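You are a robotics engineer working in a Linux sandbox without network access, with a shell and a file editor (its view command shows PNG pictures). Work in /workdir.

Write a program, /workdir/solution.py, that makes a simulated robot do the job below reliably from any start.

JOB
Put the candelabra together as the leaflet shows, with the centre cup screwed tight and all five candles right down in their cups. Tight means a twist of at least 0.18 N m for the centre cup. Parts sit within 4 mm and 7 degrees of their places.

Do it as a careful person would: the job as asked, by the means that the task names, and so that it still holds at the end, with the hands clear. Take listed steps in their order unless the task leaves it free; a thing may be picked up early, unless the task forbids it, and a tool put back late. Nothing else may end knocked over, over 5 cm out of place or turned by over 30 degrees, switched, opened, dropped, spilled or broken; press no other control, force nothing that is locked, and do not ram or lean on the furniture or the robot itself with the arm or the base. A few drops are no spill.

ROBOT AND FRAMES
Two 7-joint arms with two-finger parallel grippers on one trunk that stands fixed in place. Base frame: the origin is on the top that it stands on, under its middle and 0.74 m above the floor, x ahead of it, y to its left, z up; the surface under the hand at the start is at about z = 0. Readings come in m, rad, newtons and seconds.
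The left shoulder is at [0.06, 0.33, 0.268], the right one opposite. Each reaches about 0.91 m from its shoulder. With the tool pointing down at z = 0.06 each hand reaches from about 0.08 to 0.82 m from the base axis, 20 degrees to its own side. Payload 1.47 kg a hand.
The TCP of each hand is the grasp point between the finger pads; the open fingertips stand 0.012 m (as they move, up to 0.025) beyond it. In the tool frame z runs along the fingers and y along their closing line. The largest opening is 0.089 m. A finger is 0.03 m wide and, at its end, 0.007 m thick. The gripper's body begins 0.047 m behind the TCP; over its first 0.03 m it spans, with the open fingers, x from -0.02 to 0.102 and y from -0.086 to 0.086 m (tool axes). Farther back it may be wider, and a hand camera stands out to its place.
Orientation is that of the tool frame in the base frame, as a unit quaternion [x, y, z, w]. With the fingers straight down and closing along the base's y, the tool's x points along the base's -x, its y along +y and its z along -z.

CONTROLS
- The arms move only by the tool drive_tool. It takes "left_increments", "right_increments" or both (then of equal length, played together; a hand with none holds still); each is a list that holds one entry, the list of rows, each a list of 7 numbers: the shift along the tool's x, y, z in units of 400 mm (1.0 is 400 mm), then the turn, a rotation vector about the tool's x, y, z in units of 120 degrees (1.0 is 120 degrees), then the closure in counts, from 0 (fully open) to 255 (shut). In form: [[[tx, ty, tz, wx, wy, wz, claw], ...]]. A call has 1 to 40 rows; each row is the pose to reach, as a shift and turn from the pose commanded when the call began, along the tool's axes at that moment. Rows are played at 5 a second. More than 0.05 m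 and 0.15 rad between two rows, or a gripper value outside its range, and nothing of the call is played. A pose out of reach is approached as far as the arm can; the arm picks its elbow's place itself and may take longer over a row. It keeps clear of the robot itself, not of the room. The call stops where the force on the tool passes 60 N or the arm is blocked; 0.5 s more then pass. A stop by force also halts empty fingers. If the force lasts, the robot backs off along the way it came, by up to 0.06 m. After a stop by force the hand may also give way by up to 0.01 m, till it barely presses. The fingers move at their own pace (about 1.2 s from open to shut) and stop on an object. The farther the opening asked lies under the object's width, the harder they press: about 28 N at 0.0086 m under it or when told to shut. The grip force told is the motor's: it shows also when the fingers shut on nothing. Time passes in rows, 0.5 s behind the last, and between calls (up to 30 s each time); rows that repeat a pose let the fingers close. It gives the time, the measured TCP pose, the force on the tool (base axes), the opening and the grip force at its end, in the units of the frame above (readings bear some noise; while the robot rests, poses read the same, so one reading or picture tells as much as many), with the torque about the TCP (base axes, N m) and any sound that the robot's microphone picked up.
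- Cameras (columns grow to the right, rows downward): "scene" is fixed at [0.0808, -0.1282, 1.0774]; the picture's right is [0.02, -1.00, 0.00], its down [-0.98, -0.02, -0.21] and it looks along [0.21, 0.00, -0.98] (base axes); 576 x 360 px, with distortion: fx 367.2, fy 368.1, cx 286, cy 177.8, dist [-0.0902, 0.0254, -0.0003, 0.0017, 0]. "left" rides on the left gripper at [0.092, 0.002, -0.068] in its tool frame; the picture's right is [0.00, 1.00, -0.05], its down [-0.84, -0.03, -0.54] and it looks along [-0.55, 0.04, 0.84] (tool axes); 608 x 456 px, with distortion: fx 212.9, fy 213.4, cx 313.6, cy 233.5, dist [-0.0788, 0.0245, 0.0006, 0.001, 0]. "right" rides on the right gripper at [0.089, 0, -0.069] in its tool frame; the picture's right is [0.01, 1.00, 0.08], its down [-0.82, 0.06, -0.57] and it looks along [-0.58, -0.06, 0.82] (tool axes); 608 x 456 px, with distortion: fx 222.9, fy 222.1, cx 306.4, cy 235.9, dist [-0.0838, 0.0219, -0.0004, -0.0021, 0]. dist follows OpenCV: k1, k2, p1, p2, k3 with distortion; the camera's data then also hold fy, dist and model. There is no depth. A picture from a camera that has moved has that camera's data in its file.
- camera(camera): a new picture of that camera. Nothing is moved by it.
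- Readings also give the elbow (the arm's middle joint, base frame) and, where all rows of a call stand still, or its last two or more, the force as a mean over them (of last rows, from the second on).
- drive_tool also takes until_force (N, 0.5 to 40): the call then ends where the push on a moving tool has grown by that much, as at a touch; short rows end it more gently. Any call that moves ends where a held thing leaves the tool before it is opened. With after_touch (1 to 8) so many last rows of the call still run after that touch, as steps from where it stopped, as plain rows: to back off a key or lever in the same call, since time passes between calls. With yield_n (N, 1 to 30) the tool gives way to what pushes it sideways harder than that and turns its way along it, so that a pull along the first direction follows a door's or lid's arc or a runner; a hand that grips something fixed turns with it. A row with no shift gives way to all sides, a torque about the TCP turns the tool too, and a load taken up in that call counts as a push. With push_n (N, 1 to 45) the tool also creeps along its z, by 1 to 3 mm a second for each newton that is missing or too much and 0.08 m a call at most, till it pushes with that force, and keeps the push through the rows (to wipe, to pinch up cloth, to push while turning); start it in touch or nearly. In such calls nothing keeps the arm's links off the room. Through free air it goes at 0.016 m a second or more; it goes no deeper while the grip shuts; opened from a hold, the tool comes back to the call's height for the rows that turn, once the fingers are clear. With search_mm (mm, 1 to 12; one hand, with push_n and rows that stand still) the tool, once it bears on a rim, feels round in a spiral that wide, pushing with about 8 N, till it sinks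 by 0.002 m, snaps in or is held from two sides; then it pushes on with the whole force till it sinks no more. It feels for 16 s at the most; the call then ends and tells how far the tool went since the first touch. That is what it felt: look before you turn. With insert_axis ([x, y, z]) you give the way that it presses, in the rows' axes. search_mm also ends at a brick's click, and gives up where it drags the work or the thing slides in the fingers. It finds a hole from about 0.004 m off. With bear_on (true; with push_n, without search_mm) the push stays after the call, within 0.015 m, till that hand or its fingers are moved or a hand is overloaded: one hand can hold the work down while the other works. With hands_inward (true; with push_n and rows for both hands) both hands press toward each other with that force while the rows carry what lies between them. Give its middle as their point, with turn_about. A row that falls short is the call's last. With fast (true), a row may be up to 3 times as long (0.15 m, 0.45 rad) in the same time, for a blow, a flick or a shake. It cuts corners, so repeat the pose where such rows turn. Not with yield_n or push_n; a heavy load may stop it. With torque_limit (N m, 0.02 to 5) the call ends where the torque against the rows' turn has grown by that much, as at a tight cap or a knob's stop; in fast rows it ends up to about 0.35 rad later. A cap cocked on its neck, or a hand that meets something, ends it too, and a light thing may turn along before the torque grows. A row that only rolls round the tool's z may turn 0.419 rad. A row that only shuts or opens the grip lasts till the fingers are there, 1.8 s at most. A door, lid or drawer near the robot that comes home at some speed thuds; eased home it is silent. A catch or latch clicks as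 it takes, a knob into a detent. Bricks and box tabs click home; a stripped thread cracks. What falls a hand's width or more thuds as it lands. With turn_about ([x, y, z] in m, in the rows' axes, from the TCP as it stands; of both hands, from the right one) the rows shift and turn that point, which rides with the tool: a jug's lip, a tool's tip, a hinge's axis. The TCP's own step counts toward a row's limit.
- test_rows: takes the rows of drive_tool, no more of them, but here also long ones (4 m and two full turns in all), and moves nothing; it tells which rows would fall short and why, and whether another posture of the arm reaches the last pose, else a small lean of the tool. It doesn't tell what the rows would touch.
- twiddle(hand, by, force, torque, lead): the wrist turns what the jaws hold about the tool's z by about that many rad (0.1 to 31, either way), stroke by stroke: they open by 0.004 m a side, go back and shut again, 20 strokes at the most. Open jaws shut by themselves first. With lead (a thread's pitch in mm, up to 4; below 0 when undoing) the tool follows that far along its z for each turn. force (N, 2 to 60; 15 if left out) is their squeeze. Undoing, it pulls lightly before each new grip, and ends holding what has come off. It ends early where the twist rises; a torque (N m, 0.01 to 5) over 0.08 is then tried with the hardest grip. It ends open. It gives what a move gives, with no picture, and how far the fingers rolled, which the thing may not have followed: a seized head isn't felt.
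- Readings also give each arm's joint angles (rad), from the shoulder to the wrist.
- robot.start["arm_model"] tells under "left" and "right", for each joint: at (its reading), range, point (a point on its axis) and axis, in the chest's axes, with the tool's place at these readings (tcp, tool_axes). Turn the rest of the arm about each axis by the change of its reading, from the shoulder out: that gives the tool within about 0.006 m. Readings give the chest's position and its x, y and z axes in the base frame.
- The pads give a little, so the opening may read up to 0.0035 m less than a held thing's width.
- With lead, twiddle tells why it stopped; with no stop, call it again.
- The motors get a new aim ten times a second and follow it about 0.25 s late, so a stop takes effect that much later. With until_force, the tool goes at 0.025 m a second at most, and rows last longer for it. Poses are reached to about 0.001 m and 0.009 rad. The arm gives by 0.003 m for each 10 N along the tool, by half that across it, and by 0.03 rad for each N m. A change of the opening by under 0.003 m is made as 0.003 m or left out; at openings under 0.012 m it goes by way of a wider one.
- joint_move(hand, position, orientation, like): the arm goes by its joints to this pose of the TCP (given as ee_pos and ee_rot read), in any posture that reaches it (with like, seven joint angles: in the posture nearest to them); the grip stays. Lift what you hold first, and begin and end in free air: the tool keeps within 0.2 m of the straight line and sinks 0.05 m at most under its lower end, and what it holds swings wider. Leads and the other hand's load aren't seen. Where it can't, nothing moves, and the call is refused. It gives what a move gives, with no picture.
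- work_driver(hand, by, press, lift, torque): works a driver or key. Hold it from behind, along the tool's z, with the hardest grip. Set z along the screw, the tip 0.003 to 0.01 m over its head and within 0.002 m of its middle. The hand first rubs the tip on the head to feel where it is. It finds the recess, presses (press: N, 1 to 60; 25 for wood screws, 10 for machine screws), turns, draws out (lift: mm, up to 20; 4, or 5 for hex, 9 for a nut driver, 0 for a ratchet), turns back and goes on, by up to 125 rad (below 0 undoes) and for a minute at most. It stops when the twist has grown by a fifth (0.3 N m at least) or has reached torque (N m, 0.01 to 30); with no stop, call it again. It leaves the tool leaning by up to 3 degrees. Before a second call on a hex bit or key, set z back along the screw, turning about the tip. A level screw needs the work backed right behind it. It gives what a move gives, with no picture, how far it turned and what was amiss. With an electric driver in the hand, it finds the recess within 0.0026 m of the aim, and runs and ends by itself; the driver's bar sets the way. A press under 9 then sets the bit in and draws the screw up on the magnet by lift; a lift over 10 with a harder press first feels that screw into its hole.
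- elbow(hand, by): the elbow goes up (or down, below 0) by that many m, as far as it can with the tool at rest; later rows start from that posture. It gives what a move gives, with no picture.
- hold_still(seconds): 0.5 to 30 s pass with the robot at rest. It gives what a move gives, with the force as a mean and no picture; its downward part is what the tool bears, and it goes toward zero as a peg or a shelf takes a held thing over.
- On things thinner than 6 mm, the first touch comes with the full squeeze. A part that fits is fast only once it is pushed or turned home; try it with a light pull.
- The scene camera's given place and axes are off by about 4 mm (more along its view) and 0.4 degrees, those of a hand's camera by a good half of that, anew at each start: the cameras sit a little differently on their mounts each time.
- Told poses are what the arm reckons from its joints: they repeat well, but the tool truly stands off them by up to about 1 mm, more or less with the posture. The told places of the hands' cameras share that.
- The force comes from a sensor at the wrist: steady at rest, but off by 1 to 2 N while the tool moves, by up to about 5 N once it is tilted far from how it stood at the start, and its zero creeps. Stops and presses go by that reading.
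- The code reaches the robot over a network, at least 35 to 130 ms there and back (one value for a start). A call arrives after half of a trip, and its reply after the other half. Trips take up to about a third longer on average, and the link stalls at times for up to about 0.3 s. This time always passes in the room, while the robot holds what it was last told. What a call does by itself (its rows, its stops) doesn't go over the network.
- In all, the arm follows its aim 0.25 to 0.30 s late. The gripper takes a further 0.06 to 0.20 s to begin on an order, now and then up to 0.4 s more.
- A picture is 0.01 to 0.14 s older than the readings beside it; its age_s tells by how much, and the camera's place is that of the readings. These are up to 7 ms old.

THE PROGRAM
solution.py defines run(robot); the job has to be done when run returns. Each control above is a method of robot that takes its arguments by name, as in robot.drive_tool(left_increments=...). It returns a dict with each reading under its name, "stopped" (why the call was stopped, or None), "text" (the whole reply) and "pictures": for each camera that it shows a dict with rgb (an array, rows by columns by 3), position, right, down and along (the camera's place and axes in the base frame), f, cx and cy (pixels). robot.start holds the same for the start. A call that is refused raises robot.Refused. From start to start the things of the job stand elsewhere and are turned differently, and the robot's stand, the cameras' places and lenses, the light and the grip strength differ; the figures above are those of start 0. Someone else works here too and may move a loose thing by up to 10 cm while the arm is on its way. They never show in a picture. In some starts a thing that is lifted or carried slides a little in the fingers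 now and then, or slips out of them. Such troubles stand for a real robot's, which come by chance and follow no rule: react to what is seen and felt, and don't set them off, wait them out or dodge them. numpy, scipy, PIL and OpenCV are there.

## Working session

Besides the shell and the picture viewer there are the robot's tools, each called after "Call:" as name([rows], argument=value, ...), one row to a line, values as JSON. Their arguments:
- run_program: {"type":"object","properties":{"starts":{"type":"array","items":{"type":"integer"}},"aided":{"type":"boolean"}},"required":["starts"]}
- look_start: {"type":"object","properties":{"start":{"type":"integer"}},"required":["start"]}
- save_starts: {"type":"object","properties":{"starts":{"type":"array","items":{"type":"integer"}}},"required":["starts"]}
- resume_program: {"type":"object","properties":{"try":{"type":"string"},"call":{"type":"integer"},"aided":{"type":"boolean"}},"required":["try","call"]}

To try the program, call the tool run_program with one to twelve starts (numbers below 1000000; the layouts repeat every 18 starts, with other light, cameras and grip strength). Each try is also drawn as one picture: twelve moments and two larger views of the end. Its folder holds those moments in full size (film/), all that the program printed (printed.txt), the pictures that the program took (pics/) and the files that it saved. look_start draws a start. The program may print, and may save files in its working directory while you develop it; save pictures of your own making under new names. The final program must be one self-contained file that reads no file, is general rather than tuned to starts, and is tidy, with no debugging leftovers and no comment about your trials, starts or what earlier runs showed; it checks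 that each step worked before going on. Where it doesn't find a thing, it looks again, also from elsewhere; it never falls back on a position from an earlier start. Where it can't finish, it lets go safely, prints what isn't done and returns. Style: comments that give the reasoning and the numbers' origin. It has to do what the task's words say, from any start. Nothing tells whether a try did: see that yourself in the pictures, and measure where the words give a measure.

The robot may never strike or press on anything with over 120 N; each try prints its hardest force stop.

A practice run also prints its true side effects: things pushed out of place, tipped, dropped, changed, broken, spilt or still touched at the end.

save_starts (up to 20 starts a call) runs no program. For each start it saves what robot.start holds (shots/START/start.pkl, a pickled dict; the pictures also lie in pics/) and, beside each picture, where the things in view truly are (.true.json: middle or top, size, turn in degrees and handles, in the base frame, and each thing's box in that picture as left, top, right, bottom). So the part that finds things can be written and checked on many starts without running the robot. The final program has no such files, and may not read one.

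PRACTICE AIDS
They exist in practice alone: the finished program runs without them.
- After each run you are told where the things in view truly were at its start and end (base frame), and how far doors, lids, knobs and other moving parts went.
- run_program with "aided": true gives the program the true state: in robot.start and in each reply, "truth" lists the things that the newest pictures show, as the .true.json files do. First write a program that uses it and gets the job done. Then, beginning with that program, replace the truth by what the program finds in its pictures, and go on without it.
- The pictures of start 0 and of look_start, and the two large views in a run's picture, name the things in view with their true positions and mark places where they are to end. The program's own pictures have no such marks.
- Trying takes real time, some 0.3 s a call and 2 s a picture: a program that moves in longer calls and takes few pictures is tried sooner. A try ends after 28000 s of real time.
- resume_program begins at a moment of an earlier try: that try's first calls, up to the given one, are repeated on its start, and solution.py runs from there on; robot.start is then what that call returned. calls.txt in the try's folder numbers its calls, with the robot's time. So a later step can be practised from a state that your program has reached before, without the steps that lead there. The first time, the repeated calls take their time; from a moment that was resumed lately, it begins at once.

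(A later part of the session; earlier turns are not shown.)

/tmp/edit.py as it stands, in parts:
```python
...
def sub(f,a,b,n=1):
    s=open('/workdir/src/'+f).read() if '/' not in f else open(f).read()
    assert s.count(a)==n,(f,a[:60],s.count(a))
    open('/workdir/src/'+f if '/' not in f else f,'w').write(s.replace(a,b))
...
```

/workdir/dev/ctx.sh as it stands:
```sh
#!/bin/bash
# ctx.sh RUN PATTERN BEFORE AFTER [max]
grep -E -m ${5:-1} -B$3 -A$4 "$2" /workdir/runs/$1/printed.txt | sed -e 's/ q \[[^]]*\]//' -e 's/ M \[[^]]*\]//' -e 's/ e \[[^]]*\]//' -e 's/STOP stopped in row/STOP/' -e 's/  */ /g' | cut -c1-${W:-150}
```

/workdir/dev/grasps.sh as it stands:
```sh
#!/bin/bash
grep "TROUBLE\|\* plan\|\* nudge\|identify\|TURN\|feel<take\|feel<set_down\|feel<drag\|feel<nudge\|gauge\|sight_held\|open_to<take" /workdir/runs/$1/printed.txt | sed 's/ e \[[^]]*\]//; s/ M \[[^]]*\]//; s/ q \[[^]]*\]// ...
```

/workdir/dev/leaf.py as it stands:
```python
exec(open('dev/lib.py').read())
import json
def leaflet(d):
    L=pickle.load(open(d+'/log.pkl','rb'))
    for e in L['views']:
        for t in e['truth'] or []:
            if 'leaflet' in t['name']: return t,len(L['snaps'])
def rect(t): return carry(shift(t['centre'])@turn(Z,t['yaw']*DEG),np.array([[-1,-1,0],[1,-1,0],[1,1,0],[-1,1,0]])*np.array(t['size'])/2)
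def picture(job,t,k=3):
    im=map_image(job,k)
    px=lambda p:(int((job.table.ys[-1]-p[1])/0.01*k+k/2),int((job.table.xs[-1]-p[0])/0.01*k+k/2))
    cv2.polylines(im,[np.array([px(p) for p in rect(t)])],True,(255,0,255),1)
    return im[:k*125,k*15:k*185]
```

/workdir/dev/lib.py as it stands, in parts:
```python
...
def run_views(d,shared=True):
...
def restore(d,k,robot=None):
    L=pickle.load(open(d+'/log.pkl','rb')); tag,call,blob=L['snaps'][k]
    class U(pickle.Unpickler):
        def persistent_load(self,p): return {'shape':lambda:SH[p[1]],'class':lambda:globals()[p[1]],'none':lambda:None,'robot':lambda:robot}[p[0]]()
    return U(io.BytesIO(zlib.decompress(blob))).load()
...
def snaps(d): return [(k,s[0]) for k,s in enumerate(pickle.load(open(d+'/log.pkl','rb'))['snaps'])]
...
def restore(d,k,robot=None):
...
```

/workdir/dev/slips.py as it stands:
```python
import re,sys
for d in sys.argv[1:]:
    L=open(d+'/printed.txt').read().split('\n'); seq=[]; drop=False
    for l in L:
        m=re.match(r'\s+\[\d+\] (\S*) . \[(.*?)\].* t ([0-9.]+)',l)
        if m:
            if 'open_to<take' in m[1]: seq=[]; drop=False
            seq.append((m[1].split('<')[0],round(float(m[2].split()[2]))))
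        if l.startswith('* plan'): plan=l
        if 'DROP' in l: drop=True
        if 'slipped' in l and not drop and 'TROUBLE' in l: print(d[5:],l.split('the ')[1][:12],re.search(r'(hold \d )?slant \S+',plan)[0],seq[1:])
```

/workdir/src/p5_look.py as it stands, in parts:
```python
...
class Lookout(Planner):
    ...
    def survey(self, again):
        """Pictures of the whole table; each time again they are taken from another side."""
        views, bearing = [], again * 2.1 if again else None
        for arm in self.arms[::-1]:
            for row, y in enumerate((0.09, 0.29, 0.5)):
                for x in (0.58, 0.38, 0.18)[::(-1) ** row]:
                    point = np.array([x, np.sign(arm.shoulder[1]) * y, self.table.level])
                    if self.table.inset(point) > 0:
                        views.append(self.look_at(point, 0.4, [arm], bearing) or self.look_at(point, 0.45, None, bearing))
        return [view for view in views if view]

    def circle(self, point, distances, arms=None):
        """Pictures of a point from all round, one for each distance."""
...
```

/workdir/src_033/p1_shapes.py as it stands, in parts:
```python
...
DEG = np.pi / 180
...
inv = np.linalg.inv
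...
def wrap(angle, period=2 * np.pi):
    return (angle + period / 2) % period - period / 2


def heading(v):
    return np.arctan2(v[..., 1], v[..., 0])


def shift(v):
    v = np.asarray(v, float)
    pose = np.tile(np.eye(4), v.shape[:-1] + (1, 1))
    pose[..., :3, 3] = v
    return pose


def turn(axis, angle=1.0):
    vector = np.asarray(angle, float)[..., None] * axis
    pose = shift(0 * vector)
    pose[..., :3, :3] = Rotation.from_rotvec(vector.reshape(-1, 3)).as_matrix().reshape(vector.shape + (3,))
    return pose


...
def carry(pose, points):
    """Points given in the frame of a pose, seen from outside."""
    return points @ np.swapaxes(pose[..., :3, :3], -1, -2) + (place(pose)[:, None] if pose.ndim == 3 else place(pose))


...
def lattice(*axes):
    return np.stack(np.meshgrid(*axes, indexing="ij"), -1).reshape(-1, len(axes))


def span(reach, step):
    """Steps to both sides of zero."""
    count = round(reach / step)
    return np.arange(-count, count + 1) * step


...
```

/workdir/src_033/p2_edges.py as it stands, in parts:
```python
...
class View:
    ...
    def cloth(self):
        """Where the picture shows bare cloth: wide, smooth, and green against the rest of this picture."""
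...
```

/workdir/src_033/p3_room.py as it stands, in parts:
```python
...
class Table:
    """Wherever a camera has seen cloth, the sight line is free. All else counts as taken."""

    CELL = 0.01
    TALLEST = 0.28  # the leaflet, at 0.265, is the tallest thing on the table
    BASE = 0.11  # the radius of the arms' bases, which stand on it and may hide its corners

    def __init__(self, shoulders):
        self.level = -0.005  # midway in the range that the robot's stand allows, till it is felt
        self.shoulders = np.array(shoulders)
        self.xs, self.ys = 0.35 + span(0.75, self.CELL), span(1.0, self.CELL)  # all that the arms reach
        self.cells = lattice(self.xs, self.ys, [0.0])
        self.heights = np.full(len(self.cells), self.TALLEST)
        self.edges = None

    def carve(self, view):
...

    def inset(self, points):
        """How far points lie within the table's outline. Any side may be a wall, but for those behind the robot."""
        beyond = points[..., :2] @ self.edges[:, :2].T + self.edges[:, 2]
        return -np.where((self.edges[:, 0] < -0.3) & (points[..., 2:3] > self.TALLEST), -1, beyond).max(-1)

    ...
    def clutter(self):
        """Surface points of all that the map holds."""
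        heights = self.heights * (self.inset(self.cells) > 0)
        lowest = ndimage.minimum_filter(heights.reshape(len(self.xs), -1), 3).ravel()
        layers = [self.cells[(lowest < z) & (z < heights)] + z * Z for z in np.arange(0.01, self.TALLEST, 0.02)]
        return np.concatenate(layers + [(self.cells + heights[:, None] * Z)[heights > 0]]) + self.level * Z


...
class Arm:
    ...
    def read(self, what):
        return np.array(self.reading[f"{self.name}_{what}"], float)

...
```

```bash
cd /workdir && grep -n -A22 'def hand_boxes' src/p2_edges.py; grep -n -B1 -A6 'def fingertip' src/*.py; dev/brief.sh 043_start303 'cup slipped' 30; echo; dev/grasps.sh 043_start310 400 | sed -n '/cup slipped/,$p' | grep -v 'neither' | head -40
```

```text
15:def hand_boxes(opening):
16-    """Low and high corners; the first six boxes are the fingers."""
17-    half, tip = opening / 2, fingertip(opening)
18-    finger = np.array([[(-0.016, half, tip - 0.036), (0.016, half + 0.012, tip)],
19-                       [(-0.016, half - 0.003, tip - 0.05), (0.016, half + 0.024, tip - 0.036)],
20-                       [(-0.016, half - 0.003, -0.09), (0.016, half + 0.04, tip - 0.05)]])
21-    body = [[(-0.029, -0.052, -0.15), (0.029, 0.052, -0.047)],
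22-            [(-0.04, -0.045, -0.29), (0.04, 0.045, -0.14)],  # wrist
23-            [(0.07, -0.016, -0.1), (0.112, 0.016, -0.06)],  # camera
24-            [(0.03, -0.006, -0.13), (0.08, 0.006, -0.085)],  # its bracket
25-            [(-0.055, -0.016, -0.12), (-0.03, 0.016, -0.084)]]  # the box on the hand's back
26-    return np.concatenate([finger, np.sort(finger * (1, -1, 1), axis=1), body])
27-
28-
29-# ---------------------------------------------------------------------------
30-# Pictures, and fitting the shapes to their edges. Polished metal takes any
31-# colour from its surroundings, so places are measured by edges alone.
32-# ---------------------------------------------------------------------------
33-
34-class Thing:
35-    def __init__(self, shape, pose):
36-        self.shape, self.pose = shape, pose
37-
src/p2_edges.py-9-
src/p2_edges.py:10:def fingertip(opening):
src/p2_edges.py-11-    """How far the fingertips stand beyond the TCP: they swing on 55 mm links."""
src/p2_edges.py-12-    return np.sqrt(0.055 ** 2 - (opening / 2 - 0.009) ** 2) - 0.0297
src/p2_edges.py-13-
src/p2_edges.py-14-
src/p2_edges.py-15-def hand_boxes(opening):
src/p2_edges.py-16-    """Low and high corners; the first six boxes are the fingers."""
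 ! cup slipped out of the right hand [snap 11]
identify cup 0.39 err [1.5 -1.5 -0.3] tilt 90.0/79
 TROUBLE neither hand gets at the cup [snap 14]
 ! right arm did not get there: stopped (right hand): the force on the tool passed its limit at 60 N (the readings are from after 
identify cup 0.03 err [-302.9 -244.3 -0.3] tilt 90.0/79
identify cup 0.42 err [2.8 -2.2 -0.3] tilt 90.0/79
identify cup 0.42 err [2.3 -2.2 -0.3] tilt 90.0/79
identify cup 0.02 err [-304.8 -296.2 6.2] tilt 0.0/79
identify cup 0.45 err [2.7 -1.7 -0.3] tilt 90.0/79
identify cup 0.02 err [-306.2 -242.4 -0.3] tilt 90.0/79
identify cup 0.13 err [102.2 -538.9 6.2] tilt 0.0/79
identify cup 0.40 err [2.5 -2.2 -0.3] tilt 90.0/79
identify cup 0.44 err [2.4 -2.4 -0.3] tilt 90.0/79
identify cup 0.40 err [2.5 -2.1 -0.3] tilt 90.0/79
nudge cup from [0.23 0.15 0.01] to [0.21 0.19 0.01]
identify cup 0.45 err [0.2 -0.4 0.7] tilt 90.0/90
plan #3 cup right slant -90 cost 3.19 from [0.21 0.16 0.01]/90 to [0.12 0.14 0.01]/90 carry
identify cup 0.17 err [185.4 -587.9 0.7] tilt 90.0/90
identify cup 0.45 err [0.5 -0.3 0.7] tilt 90.0/90
plan #3 cup right slant -90 cost 3.59 from [0.21 0.16 0.01]/90 to [0.12 0.14 0.01]/90 carry
identify cup 0.42 err [0.2 -0.3 0.7] tilt 90.0/90
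plan #3 cup right slant -90 cost 3.97 from [0.21 0.16 0.01]/90 to [0.12 0.14 0.01]/90 carry
identify cup 0.43 err [0.3 -0.5 0.7] tilt 90.0/90
plan #3 cup right slant -90 cost 4.36 from [0.21 0.16 0.01]/90 to [0.12 0.14 0.01]/90 carry
identify cup 0.44 err [0.3 -0.4 0.7] tilt 90.0/90
plan #3 cup right slant -90 cost 4.74 from [0.21 0.16 0.01]/90 to [0.28 0.3 0.01]/90 carry
identify cup 0.44 err [0.6 -0.2 0.7] tilt 90.0/90
plan #3 cup right slant -90 cost 4.82 from [0.21 0.16 0.01]/90 to [0.12 0.14 0.01]/90 carry
identify cup 0.44 err [0.2 -0.5 0.7] tilt 90.0/90
plan #3 cup right slant 90 cost 5.15 from [0.21 0.16 0.01]/90 to [0.28 0.3 0.01]/90 carry

 TROUBLE the centre cup slipped out of the right hand [snap 10]
* identify centre cup 0.48 err [ 0.9 -0. 0.7] tilt 90.0/90 (5.4s)
* identify centre cup 0.49 err [1.1 0.1 0.7] tilt 90.0/90 (8.5s)
 [298] feel<nudge<relocate l [349.6 45.5 32.5] yaw 60.0 lean 30.0 F [-0.8 -0.3 -0.4] op 0.0 
 [299] feel<nudge<relocate l [353.1 51.8 32.1] yaw 59.9 lean 29.9 F [-0.7 -0.4 -0.5] op 0.0 STOP
 [301] feel<nudge<relocate l [335.5 21.2 84.4] yaw 59.8 lean 29.8 F [-0.5 -0.3 -0.7] op 0.0 
* nudge centre cup from [0.38 0.1 0.02] to [0.4 0.13 0.02] (8.4s)
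* identify centre cup 0.17 err [ -26.1 -394.1 0.7] tilt 90.0/90 (6.4s)
* identify centre cup 0.21 err [-213.8 -128.1 0.7] tilt 90.0/90 (6.5s)
* identify centre cup 0.17 err [ -14. -460.4 0.7] tilt 90.0/90 (6.0s)
* identify centre cup 0.46 err [ 1.2 -0.5 0.7] tilt 90.0/90 (6.9s)
 [352] feel<nudge<relocate l [351.8 50.2 31.3] yaw 60.0 lean 20.2 F [-0.7 0. -0.2] op 0.0 
 [353] feel<nudge<relocate l [378. 95.3 31.5] yaw 60.1 lean 20.2 F [-0.7 -0.1 -0.2] op 0.0 
 [355] feel<nudge<relocate l [366.2 73.3 87.5] yaw 60.0 lean 20.2 F [-0.8 0.1 -0.2] op 0.0 
* nudge centre cup from [0.38 0.1 0.02] to [0.4 0.13 0.02] (6.0s)
* identify centre cup 0.52 err [-1.1 4.5 2. ] tilt 83.9/71 (6.3s)
* identify centre cup 0.20 err [-191.1 -165. -2.3] tilt 90.0/71 (6.4s)
* identify centre cup 0.15 err [ -74.9 -437.2 -2.3] tilt 90.0/71 (5.9s)
* identify centre cup 0.39 err [ 5.8 -3.9 4.2] tilt 0.0/71 (6.4s)
* identify centre cup 0.34 err [ 5.4 -4. 4.2] tilt 0.0/71 (6.8s)
* identify centre cup 0.20 err [-205.9 -161.3 -2.3] tilt 90.0/71 (6.1s)
* identify centre cup 0.15 err [ -22.2 -441.4 4.2] tilt 0.0/71 (6.2s)
* identify centre cup 0.39 err [-0.6 0.2 2.5] tilt 70.9/71 (5.2s)
* identify centre cup 0.20 err [-191.3 -165. -2.3] tilt 90.0/71 (6.2s)
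* identify centre cup 0.05 err [ -79.9 -503. -2.3] tilt 90.0/71 (4.2s)
* identify centre cup 0.14 err [-12.1 -4.9 -2.3] tilt 90.0/71 (3.4s)
* identify centre cup 0.13 err [ -63.2 -429.5 -2.3] tilt 90.0/71 (6.0s)
* identify centre cup 0.43 err [ 5.8 -4.3 4.2] tilt 0.0/71 (6.6s)
* identify centre cup 0.06 err [ -69.1 -435.1 -2.3] tilt 90.0/71 (5.7s)
* identify centre cup 0.20 err [-205.7 -161.7 -2.3] tilt 90.0/71 (6.2s)
* identify centre cup 0.36 err [ 5.4 -3.7 4.2] tilt 0.0/71 (6.6s)
* identify centre cup 0.07 err [ -72.2 -429.2 -2.3] tilt 90.0/71 (6.3s)
* identify centre cup 0.20 err [-191.4 -165. -2.3] tilt 90.0/71 (6.8s)
* identify centre cup 0.28 err [ 5.2 -4.3 4.2] tilt 0.0/71 (6.1s)
* identify centre cup 0.19 err [-205.8 -161.4 -2.3] tilt 90.0/71 (6.0s)
* identify centre cup 0.08 err [ -75. -409.6 4.2] tilt 0.0/71 (5.3s)
* identify centre cup 0.06 err [ -83.1 -499.8 4.2] tilt 0.0/71 (3.2s)
* identify centre cup 0.18 err [452.9 78.6 4.2] tilt 0.0/71 (7.3s)
* identify centre cup 0.38 err [ 5.3 -4.5 4.2] tilt 0.0/71 (6.4s)
* identify centre cup 0.20 err [-190.2 -164.3 -2.3] tilt 90.0/71 (6.8s)
```

```bash
cd /workdir && dev/ctx.sh 043_start303 'plan #3 centre cup right slant -90' 1 14 1; cat > /tmp/a.py <<'E'
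exec(open('dev/lib.py').read())
d='runs/043_start303'
S=snaps(d); print([(k,s[:8]) for k,s in S if s in('advance','recover')][:20])
E
python3 /tmp/a.py
```

```text
* ==== advance centre cup after call 622 [snap 129]
* plan #3 centre cup right slant -90 cost 3.19 from [0.21 0.16 0.01]/90 to [0.12 0.14 0.01]/90 carry (10.6s)
 [623] open_to<take<pick r [-213.5 -109.7 232.2] yaw 179.8 lean 20.0 F [-0.9 1.5 -0.5] op 48.8 t 1569.8 {'stops so far': '1, the hardest at 60 N'}
 [624] travel<park<make_room l [360.5 220. 339.7] yaw 160.2 lean 0.2 F [-0.4 -0.1 0.2] op 88.7 t 1574.7 {'stops so far': '1, the hardest at 60 N'}
 TROUBLE no free way for the right hand [snap 130]
* ==== recover centre cup after call 624 [snap 131]
 [625] feel<free_hands<recover r [-234. -109.4 288.8] yaw 179.8 lean 20.0 F [-1.1 1.3 -0.5] op 48.8 t 1580.1 {'stops so far': '1, the hardest at 60 N'
 [626] travel<look_at<<genexpr> l [432.3 95.7 322.3] yaw 179.8 lean 0.2 F [-0.5 0.1 -0.4] op 88.7 t 1582.5 {'stops so far': '1, the hardest at 60 N'}
 [627] look 170 left
 [628] travel<look_at<<genexpr> l [317.4 105.5 322.2] yaw 0.1 lean 0.2 F [-0.2 0.2 0. ] op 88.7 t 1587.8 {'stops so far': '1, the hardest at 60 N'}
 [629] look 171 left
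* track foot 0.56 err [ 1.2 -1.4 0.7] yaw -0.8 tilt 0.0/0 (0.2s)
 [630] travel<look_at<<genexpr> l [303.4 140.4 315.3] yaw 89.8 lean 0.3 F [-0.4 -0.2 0.3] op 88.7 t 1591.1 {'stops so far': '1, the hardest at 60 N'}
 [631] travel<look_at<<genexpr> l [287.5 171.3 305.4] yaw 179.9 lean 0.2 F [-0.2 0. 0. ] op 88.7 t 1593.6 {'stops so far': '1, the hardest at 60 N'}
 [632] look 172 left
 [633] travel<look_at<<genexpr> l [205.6 151.3 315.8] yaw -90.3 lean 20.0 F [-0.1 -0.5 0.1] op 88.7 t 1596.9 {'stops so far': '1, the hardest at 60 N'
[(0, 'advance'), (2, 'recover'), (3, 'advance'), (5, 'recover'), (6, 'advance'), (7, 'advance'), (8, 'advance'), (9, 'advance'), (10, 'advance'), (12, 'recover'), (13, 'advance'), (15, 'recover'), (17, 'recover'), (30, 'advance'), (32, 'recover'), (39, 'advance'), (41, 'recover'), (82, 'advance'), (84, 'recover'), (104, 'advance')]
```

```bash
cd /workdir && cat src/p4_find.py
```

```text
# ---------------------------------------------------------------------------
# Finding the parts
# ---------------------------------------------------------------------------

UPRIGHT, LYING, INVERTED = np.eye(4), turn(X, np.pi / 2), turn(X, np.pi)
# How each part can rest, and the turn about the vertical after which it looks the same from afar (0: round).
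TOPPLED = [(turn(X, roll * DEG), 2 * np.pi) for roll in (77.5, 101.5)]  # a branch rocks over its sockets' flanges
RESTS = {FOOT: [(UPRIGHT, 0)],
         LONG: [(UPRIGHT, np.pi), (INVERTED, np.pi), *TOPPLED],
         SHORT: [(UPRIGHT, np.pi), (INVERTED, np.pi), *TOPPLED],
         CANDLE: [(UPRIGHT, 0)] + [(LYING @ turn(X, prop), 2 * np.pi) for prop in (0, 0.3, -0.3)],  # one end on the block
         PAN: [(UPRIGHT, 0), (INVERTED, 0)],
         CUP: [(UPRIGHT, 0), (INVERTED, 0), (LYING, 2 * np.pi)],
         BEAD: [(UPRIGHT, 0), (LYING, np.pi)]}


def rested(shape, poses, level):
    """The poses raised or lowered till the part's lowest point is at that level."""
    return shift((level - carry(poses, shape.points)[..., 2].min(-1))[..., None] * Z) @ poses


def may_be(colour, tints):
    """Which tints may be of that colour. The ranges overlap, since hues and light vary."""
    # Redness is about 0.65 for wax and 0.05 for metal; yellowness about 0.75 for brass and 0.3 for silver.
    redness, yellowness = tints[..., 0] - 0.4 * tints[..., 1], tints[..., 1]
    return {"red": redness > 0.32, "gold": (redness < 0.45) & (yellowness > 0.42),
            "silver": (redness < 0.3) & (yellowness < 0.65)}[colour]


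def has_its_colour(thing, views):
    spots = np.concatenate([sample(np.dstack([view.tints, view.cloth]), view.project(thing.cloud)) for view in views])
    return spots[:, 3].mean() < 0.7 and may_be(thing.shape.colour, np.median(spots[spots[:, 3] < 0.8], 0))


class Plan:
    """The table from above: where do the pictures agree that something stands, and where something red?"""

    CELL = 0.003

    def __init__(self, table, views, known):
        self.table = table
        xs, ys = 0.38 + span(0.48, self.CELL), span(0.85, self.CELL)
        self.cells = lattice(xs, ys, [table.level]).reshape(len(xs), len(ys), 3)
        within = table.inset(self.cells) > 0.02  # the foot of a wall is no part
        for shoulder in table.shoulders:
            within &= norm((self.cells - shoulder)[..., :2]) > table.BASE
        for thing in known:  # left out, so that a part right beside one still stands out
            low = thing.cloud[thing.cloud[:, 2] < table.level + 0.045]
            near = norm((self.cells - thing.middle)[..., :2]) < thing.shape.radius + 0.01
            within[near] &= cKDTree(low[:, :2]).query(self.cells[near][:, :2])[0] > 5 * MM
        # One slice cuts all that lies on the table, two more cut standing candles.
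        points = self.cells[within] + np.array([0.01, 0.035, 0.09])[:, None, None] * Z
        votes = np.zeros(points.shape)
        for view in views:
            pixels = view.project(points)
            framed = view.frames(pixels) & (unit(view.eye - points)[..., 2] > 0.5)  # cloth is hard to tell at a low angle
            column, row = pixels[framed].round().astype(int).T
            votes[framed] += np.c_[np.ones(len(row)), view.cloth[row, column], may_be("red", view.tints[row, column])]
        bare, red = np.moveaxis(votes[..., 1:] / (votes[..., :1] + 0.1), -1, 0)
        seen = votes[..., 0] > 0
        solid = seen * (1 - 2.5 * bare).clip(0, None)
        layers = np.zeros((4, len(xs), len(ys)), np.float32)
        layers[:, within] = seen[0], solid[0], (solid * red)[0], (solid * red)[1:].min(0)
        self.seen, self.solid, self.red_low, self.red_high = layers

    def proposals(self, shape, rest, period, count):
        """The poses at which the part's footprint is best filled and set off from its surroundings, with that contrast."""
        poses = rested(shape, turn(Z, np.arange(0, period or 1e-3, 0.008 / shape.radius)) @ rest @ shift(-shape.middle), 0)
        half = int(shape.radius / self.CELL) + 8
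        # Shadows and blur widen what isn't cloth by about two cells.
        layer, halo = (self.solid, 2.3) if shape is not CANDLE else (self.red_low if period else self.red_high, 1)
        scores = []
        for points in carry(poses, shape.points):
            outside = np.ones((2 * half + 1,) * 2, bool)
            outside[tuple((points[:, :2].T / self.CELL).round().astype(int) + half)] = False
            inner = ndimage.binary_fill_holes(ndimage.distance_transform_edt(outside) <= halo)
            ring = ndimage.binary_dilation(inner, iterations=3) & ~inner
            filled, beset, seen = (cv2.filter2D(image, -1, mask / mask.sum())
                                   for image, mask in ((layer, inner), (layer, ring), (self.seen, ring)))
            scores.append(filled - beset / (seen + 0.05))
        best = ndimage.gaussian_filter(np.max(scores, 0), 1)
        peaks = (best == ndimage.maximum_filter(best, 9)) & (best > 0.1)
        order = np.argsort(-best[peaks])[:count]
        return zip(shift(self.cells[peaks][order]) @ poses[np.argmax(scores, 0)[peaks][order]], best[peaks][order])


def fineness(view, point):
    """Pixels to a metre at that point."""
    return view.focal[0] / norm(point - view.eye)


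def clearest(thing, views, count):
    """The views that show the thing whole and largest."""
    def merit(view):
        return (view.shows(thing.cloud).mean() - 0.5) * fineness(view, thing.middle) * unit(view.eye - thing.middle)[2]

    merits = np.array([merit(view) for view in views])
    return [views[i] for i in np.argsort(-merits)[:count] if merits[i] > 0]


def seek(group, views, reach, swing=0.0, others=()):
    """Shift the group along the table and turn it about the vertical to where it agrees best, coarse to fine."""
    pixel = 1 / max(fineness(view, group[0].middle) for view in views)
    radius = max(thing.shape.radius for thing in group)
    while reach > 1.5 * pixel:
        step = max(reach / 8, pixel)
        x, y, yaw = lattice(span(reach, step), span(reach, step), span(swing, 2 * step / radius)).T
        motions = shift(np.c_[x, y, 0 * x]) @ about(group[0].middle, turn(Z, yaw))
        best = motions[agreement(group, views, motions, others, blur=0.5 * step / pixel, most=150).argmax()]
        for thing in group:
            thing.pose = best @ thing.pose
        reach, swing = 1.4 * step, min(swing, 3 * step / radius)


def track(group, views, others, reach, swing=0.0):
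    """Fit things that rest on the table anew, near where they were. Tells how well they agree then."""
    if group[0].shape is CANDLE:  # its lower end may be hidden in the block
        views = [view.near(carry(group[0].pose, 0.1 * Z), 0.075) for view in views]
    seek(group, views, reach, swing, others)
    refine(group, views, [2 * MM, 2 * MM, 0, 0, 0, min(swing, 3 * DEG)], others, reaches=(2.5, 1.5))
    return agreement(group, views, others=others)[0]


def prop_up(thing, views, others):
    """Fit a thing that may lean on another, by ever smaller random trials. Tells how well it agrees then."""
    shape, chance = thing.shape, np.random.default_rng(0)
    levers = np.sqrt(shape.radius ** 2 - (shape.high - shape.middle) ** 2)
    for reach in np.array([9, 7, 5, 3, 2]) * MM:
        trials = reach * chance.normal(size=(1500, 6)) * np.linspace(0, 1, 1500)[:, None] ** 0.2
        poses = shift(trials[:, :3] * (0.5, 0.5, 1)) @ thing.pose @ about(shape.middle, turn(trials[:, 3:] / levers))
        blur = 0.3 * reach * fineness(views[0], thing.middle)
        thing.pose = poses[agreement([thing], views, poses @ inv(thing.pose), others, blur, most=150).argmax()]
    refine([thing], views, np.r_[[MM] * 3, MM / levers], others, frame=thing.pose @ shift(shape.middle), reaches=(2.5, 1.5))
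    return track([thing], views, others, 0)


def hugs(thing, others):
    """Whether a thing lies so close to another that it may be no more than that one's edges."""
    tree = cKDTree(thing.cloud)
    return any(norm((other.middle - thing.middle)[:2]) < 0.015 or (tree.query(other.cloud)[0] < 3 * MM).sum() > 12
               for other in others if other is not thing)


def pierces(thing, others):
    """Whether a thing reaches into another, by more than the few points that may where they touch."""
    def sunk(a, b):
        return b.shape.contains(carry(inv(b.pose), a.cloud)).sum()

    return any(sunk(thing, other) + sunk(other, thing) > 12 for other in others)


def candidates(shape, plan, views, others):
    """Things of this shape that the pictures may show, with their agreement, the likeliest first."""
    found = []
    for rest, period in RESTS[shape]:
        for pose, contrast in plan.proposals(shape, rest, period, 4 if shape.radius > 0.08 else 20):
            thing = Thing(shape, pose)
            shown = clearest(thing, views, 4)
            if shown and has_its_colour(thing, shown):
                seek([thing], shown, 0.012, 0.016 / shape.radius if period else 0)
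                # From afar a pan looks the same either way up; upright is the likelier.
                score = agreement([thing], shown)[0] - 0.15 * (rest is INVERTED)
                # Where the map shows something tall, it is more likely a tin; among candles, a corner of their block.
                on_block = any(t.shape is CANDLE and norm((t.middle - thing.middle)[:2]) < 0.035 for t in others)
                doubt = plan.table.height_at(thing.middle) / 2 + 0.3 * hugs(thing, others) + 0.1 * on_block
                found.append((score + 0.3 * contrast - doubt, score, thing))
    return [(score, thing) for _, score, thing in sorted(found, key=lambda entry: -entry[0])]
```

```bash
cd /workdir && python3 dev/slips.py runs/02[2-8]_* runs/033_* 2>&1 | tail -50 | cut -c1-170
```

```text
023_start1 long branch  hold 1 slant 52 [('move', 86), ('travel', 340), ('travel', 290)]
023_start15 candle slipp hold 0 slant -62 []
023_start17 long branch  hold 1 slant 62 [('move', 88), ('travel', 350), ('travel', 308), ('travel', 307)]
023_start18 long branch  hold 2 slant 0 [('move', 107)]
023_start18 long branch  hold 2 slant 0 [('move', 106)]
023_start18 long branch  hold 2 slant -12 [('move', 109)]
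023_start18 long branch  hold 2 slant 12 [('move', 109), ('travel', 100)]
023_start2 bead slipped hold 0 slant -32 []
023_start2 drip pan sli hold 0 slant 0 [('move', 80)]
024_start14 candle slipp slant -0 []
024_start16 bead slipped slant -12 [('move', 83)]
024_start21 short branch slant -0 []
024_start3 drip pan sli slant -0 [('move', 83), ('travel', 340), ('travel', 230), ('travel', 246), ('travel', 229), ('feel', 290), ('travel', 242)]
024_start32 long branch  slant -0 [('move', 78), ('travel', 340)]
024_start32 drip pan sli slant -22 []
024_start33 drip pan sli slant -0 [('move', 76)]
027_start14 short branch slant -12 []
027_start14 drip pan sli slant -0 [('move', 75)]
027_start21 long branch  slant -12 []
027_start3 bead slipped slant -0 []
027_start32 bead slipped slant -12 []
027_start32 drip pan sli slant -22 []
028_start100 short branch slant -0 [('move', 84), ('travel', 340)]
028_start100 drip pan sli slant -0 [('move', 81), ('travel', 340), ('travel', 170)]
028_start109 long branch  slant 12 []
028_start109 long branch  slant -22 [('move', 83)]
028_start111 bead slipped slant -22 []
033_start100 drip pan sli slant -0 [('move', 82), ('travel', 340), ('travel', 230), ('travel', 248)]
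033_start201 long branch  slant -0 [('move', 87)]
033_start207 candle slipp slant -12 []
```

```bash
cd /workdir && cp -r src src_043 && cat dev/edit.py && cat > /tmp/e.py <<'E'
exec(open('dev/edit.py').read())
f='p3_room.py'
sub(f,'''    TALLEST = 0.28  # the leaflet, at 0.265, is the tallest thing on the table
''','''    LEAFLET = np.array([0.193, 0.42, 0.265])  # the depth, width and height of this A3 card, which leans back
    TALLEST = 0.28  # nothing on the table is taller than the leaflet
''')
sub(f,'''        self.edges = None
''','''        self.edges, self.leaflet = None, np.empty((0, 3))
''')
sub(f,'''    def inset(self, points):''','''    def place_leaflet(self):
        """Cameras see in under the leaflet, which would carve off its upper corners. So it is placed by its lower edge."""
        taken = np.float32(self.heights > 0).reshape(len(self.xs), -1)
        steps, turns, scores = span(0.27, self.CELL), turn(Z, span(80 * DEG, 2 * DEG)), []
        for x, y, _ in carry(inv(turns), lattice(steps, steps, [0])).transpose(0, 2, 1):
            # A strip behind that edge is hidden; before it and past both its ends there is cloth.
            past, strip = abs(y) - self.LEAFLET[1] / 2, (0 <= x) & (x < 0.06)
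            hidden, before, ends = (mask / mask.sum() for mask in (
                strip & (past < 0), (-0.04 < x) & (x < 0) & (past < 0), strip & (0 <= past) & (past < 0.04)))
            scores.append(cv2.filter2D(taken, -1, (3 * hidden - 2 * before - ends).reshape(len(steps), -1)).ravel())
        best, cell = divmod(np.argmax(scores), len(self.cells))
        up, along = lattice(np.linspace(0, 1, 33), np.linspace(-0.55, 0.55, 46)).T  # with 20 mm to spare at each end
        self.leaflet = carry(shift(self.cells[cell]) @ turns[best], np.c_[up, along, up] * self.LEAFLET)

    def inset(self, points):''')
sub(f,'''(self.cells + heights[:, None] * Z)[heights > 0]]) + self.level * Z''','''(self.cells + heights[:, None] * Z)[heights > 0], self.leaflet]) + self.level * Z''')
sub('p5_look.py','''        return [view for view in views if view]

    def circle(''','''        self.table.place_leaflet()
        return [view for view in views if view]

    def circle(''')
E
python3 /tmp/e.py; cat > /tmp/a.py <<'E'
exec(open('dev/leaf.py').read())
for d in sorted(glob.glob('runs/043_*')+glob.glob('runs/033_*')+glob.glob('runs/028_*')):
    t,n=leaflet(d); out=[]
    for k in (0,n-1):
        try: job,_=restore(d,k)
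        except Exception as e: out.append(str(e)); continue
        t0=time.time(); job.table.place_leaflet(); t0=time.time()-t0
        P=job.table.leaflet; c=P.mean(0); 
        F=shift(t['centre'])@turn(Z,(t['yaw']+90)*DEG)
        out.append('%s yaw %.0f'%((carry(inv(F),c)[:2]*1000).round(), wrap(heading(P[45]-P[0])-(t['yaw']+180)*DEG)/DEG))
    print(d[5:],out,round(t0,2))
E
python3 /tmp/a.py
```

```text
import sys
def sub(f,a,b,n=1):
    s=open('/workdir/src/'+f).read() if '/' not in f else open(f).read()
    assert s.count(a)==n,(f,a[:60],s.count(a))
    open('/workdir/src/'+f if '/' not in f else f,'w').write(s.replace(a,b))
def between(f,a,b,new):
    p='/workdir/src/'+f; s=open(p).read(); i=s.index(a); j=s.index(b,i) if b else len(s)
    open(p,'w').write(s[:i]+new+s[j:])
028_start100 ['[-1.  8.] yaw 0', '[-1.  8.] yaw 0'] 0.14
028_start101 ['[ 2. -3.] yaw 0', '[9. 4.] yaw 0'] 0.13
028_start103 ['[3. 5.] yaw 1', '[3. 5.] yaw 1'] 0.13
028_start104 ['[-3.  5.] yaw -1', '[-3.  5.] yaw -1'] 0.13
028_start105 ['[-3.  5.] yaw 1', '[-3.  5.] yaw 1'] 0.14
028_start109 ['[-4.  5.] yaw -1', '[-4.  5.] yaw -1'] 0.13
028_start110 ['[-3. -2.] yaw 1', '[-3. -2.] yaw 1'] 0.13
028_start111 ['[-3.  8.] yaw 0', '[-3.  8.] yaw 0'] 0.13
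028_start112 ['[0. 0.] yaw 0', '[0. 0.] yaw 0'] 0.17
028_start113 ['[-2.  8.] yaw 1', '[-2.  8.] yaw 1'] 0.13
028_start116 ['[0. 2.] yaw 0', '[0. 2.] yaw 0'] 0.14
028_start117 ['[-1.  9.] yaw 0', '[-1.  9.] yaw 0'] 0.13
033_start100 ['[-1.  8.] yaw 0', '[-1.  8.] yaw 0'] 0.13
033_start18 ['[2. 2.] yaw -1', '[2. 2.] yaw -1'] 0.13
033_start200 ['[-4. 12.] yaw 1', '[-4. 12.] yaw 1'] 0.14
033_start201 ['[-29.  73.] yaw -20', '[8. 5.] yaw 4'] 0.13
033_start204 ['[3. 1.] yaw 0', '[3. 1.] yaw 0'] 0.13
033_start205 ['[0. 6.] yaw 0', '[0. 6.] yaw 0'] 0.13
033_start206 ['[-1. -8.] yaw 0', '[0. 2.] yaw 0'] 0.14
033_start207 ['[-2. -5.] yaw 0', '[-1.  9.] yaw 0'] 0.13
033_start212 ['[-3.  5.] yaw -1', '[-3.  5.] yaw -1'] 0.13
033_start214 ['[-2.  8.] yaw 0', '[-3. -2.] yaw 0'] 0.13
033_start215 ['[-2.  7.] yaw 0', '[-2.  7.] yaw 0'] 0.13
033_start217 ['[-4.  8.] yaw 1', '[-4.  8.] yaw 1'] 0.13
043_start300 ['[-1. -3.] yaw 0', '[-1. -3.] yaw 0'] 0.13
043_start301 ['[3. 5.] yaw 1', '[-4.  8.] yaw -1'] 0.13
043_start302 ['[-4. 15.] yaw -1', '[-4. 15.] yaw -1'] 0.13
043_start303 ['[-3.  5.] yaw 1', '[ 5. 12.] yaw 1'] 0.14
043_start304 ['[-4. -8.] yaw 2', '[-2.  8.] yaw 0'] 0.13
043_start305 ['[-2.  7.] yaw 0', '[12.  9.] yaw 2'] 0.15
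043_start306 ['[ 3. -5.] yaw 1', '[ 3. -5.] yaw 1'] 0.19
043_start307 ['[-4.  8.] yaw 1', '[-4.  8.] yaw 1'] 0.14
043_start308 ['[-3. -2.] yaw 1', '[-3. -2.] yaw 1'] 0.13
043_start309 ['[-2.  1.] yaw 2', '[-2.  1.] yaw 2'] 0.13
043_start310 ['[0. 0.] yaw 0', '[0. 0.] yaw 0'] 0.13
043_start311 ['[-2.  8.] yaw 1', '[-2.  8.] yaw 1'] 0.13
```

```bash
cd /workdir && cat > /tmp/a.py <<'E'
exec(open('dev/leaf.py').read())
d='runs/033_start201'; t,n=leaflet(d)
V,M,L=run_views(d)
cv2.imwrite('/tmp/a.png',np.hstack([picture(restore(d,k)[0],t) for k in (0,n-1)]+[cv2.resize(V[15].rgb[:,:,::-1],(500,375))]))
E
python3 /tmp/a.py
```

```text
(no output)
```

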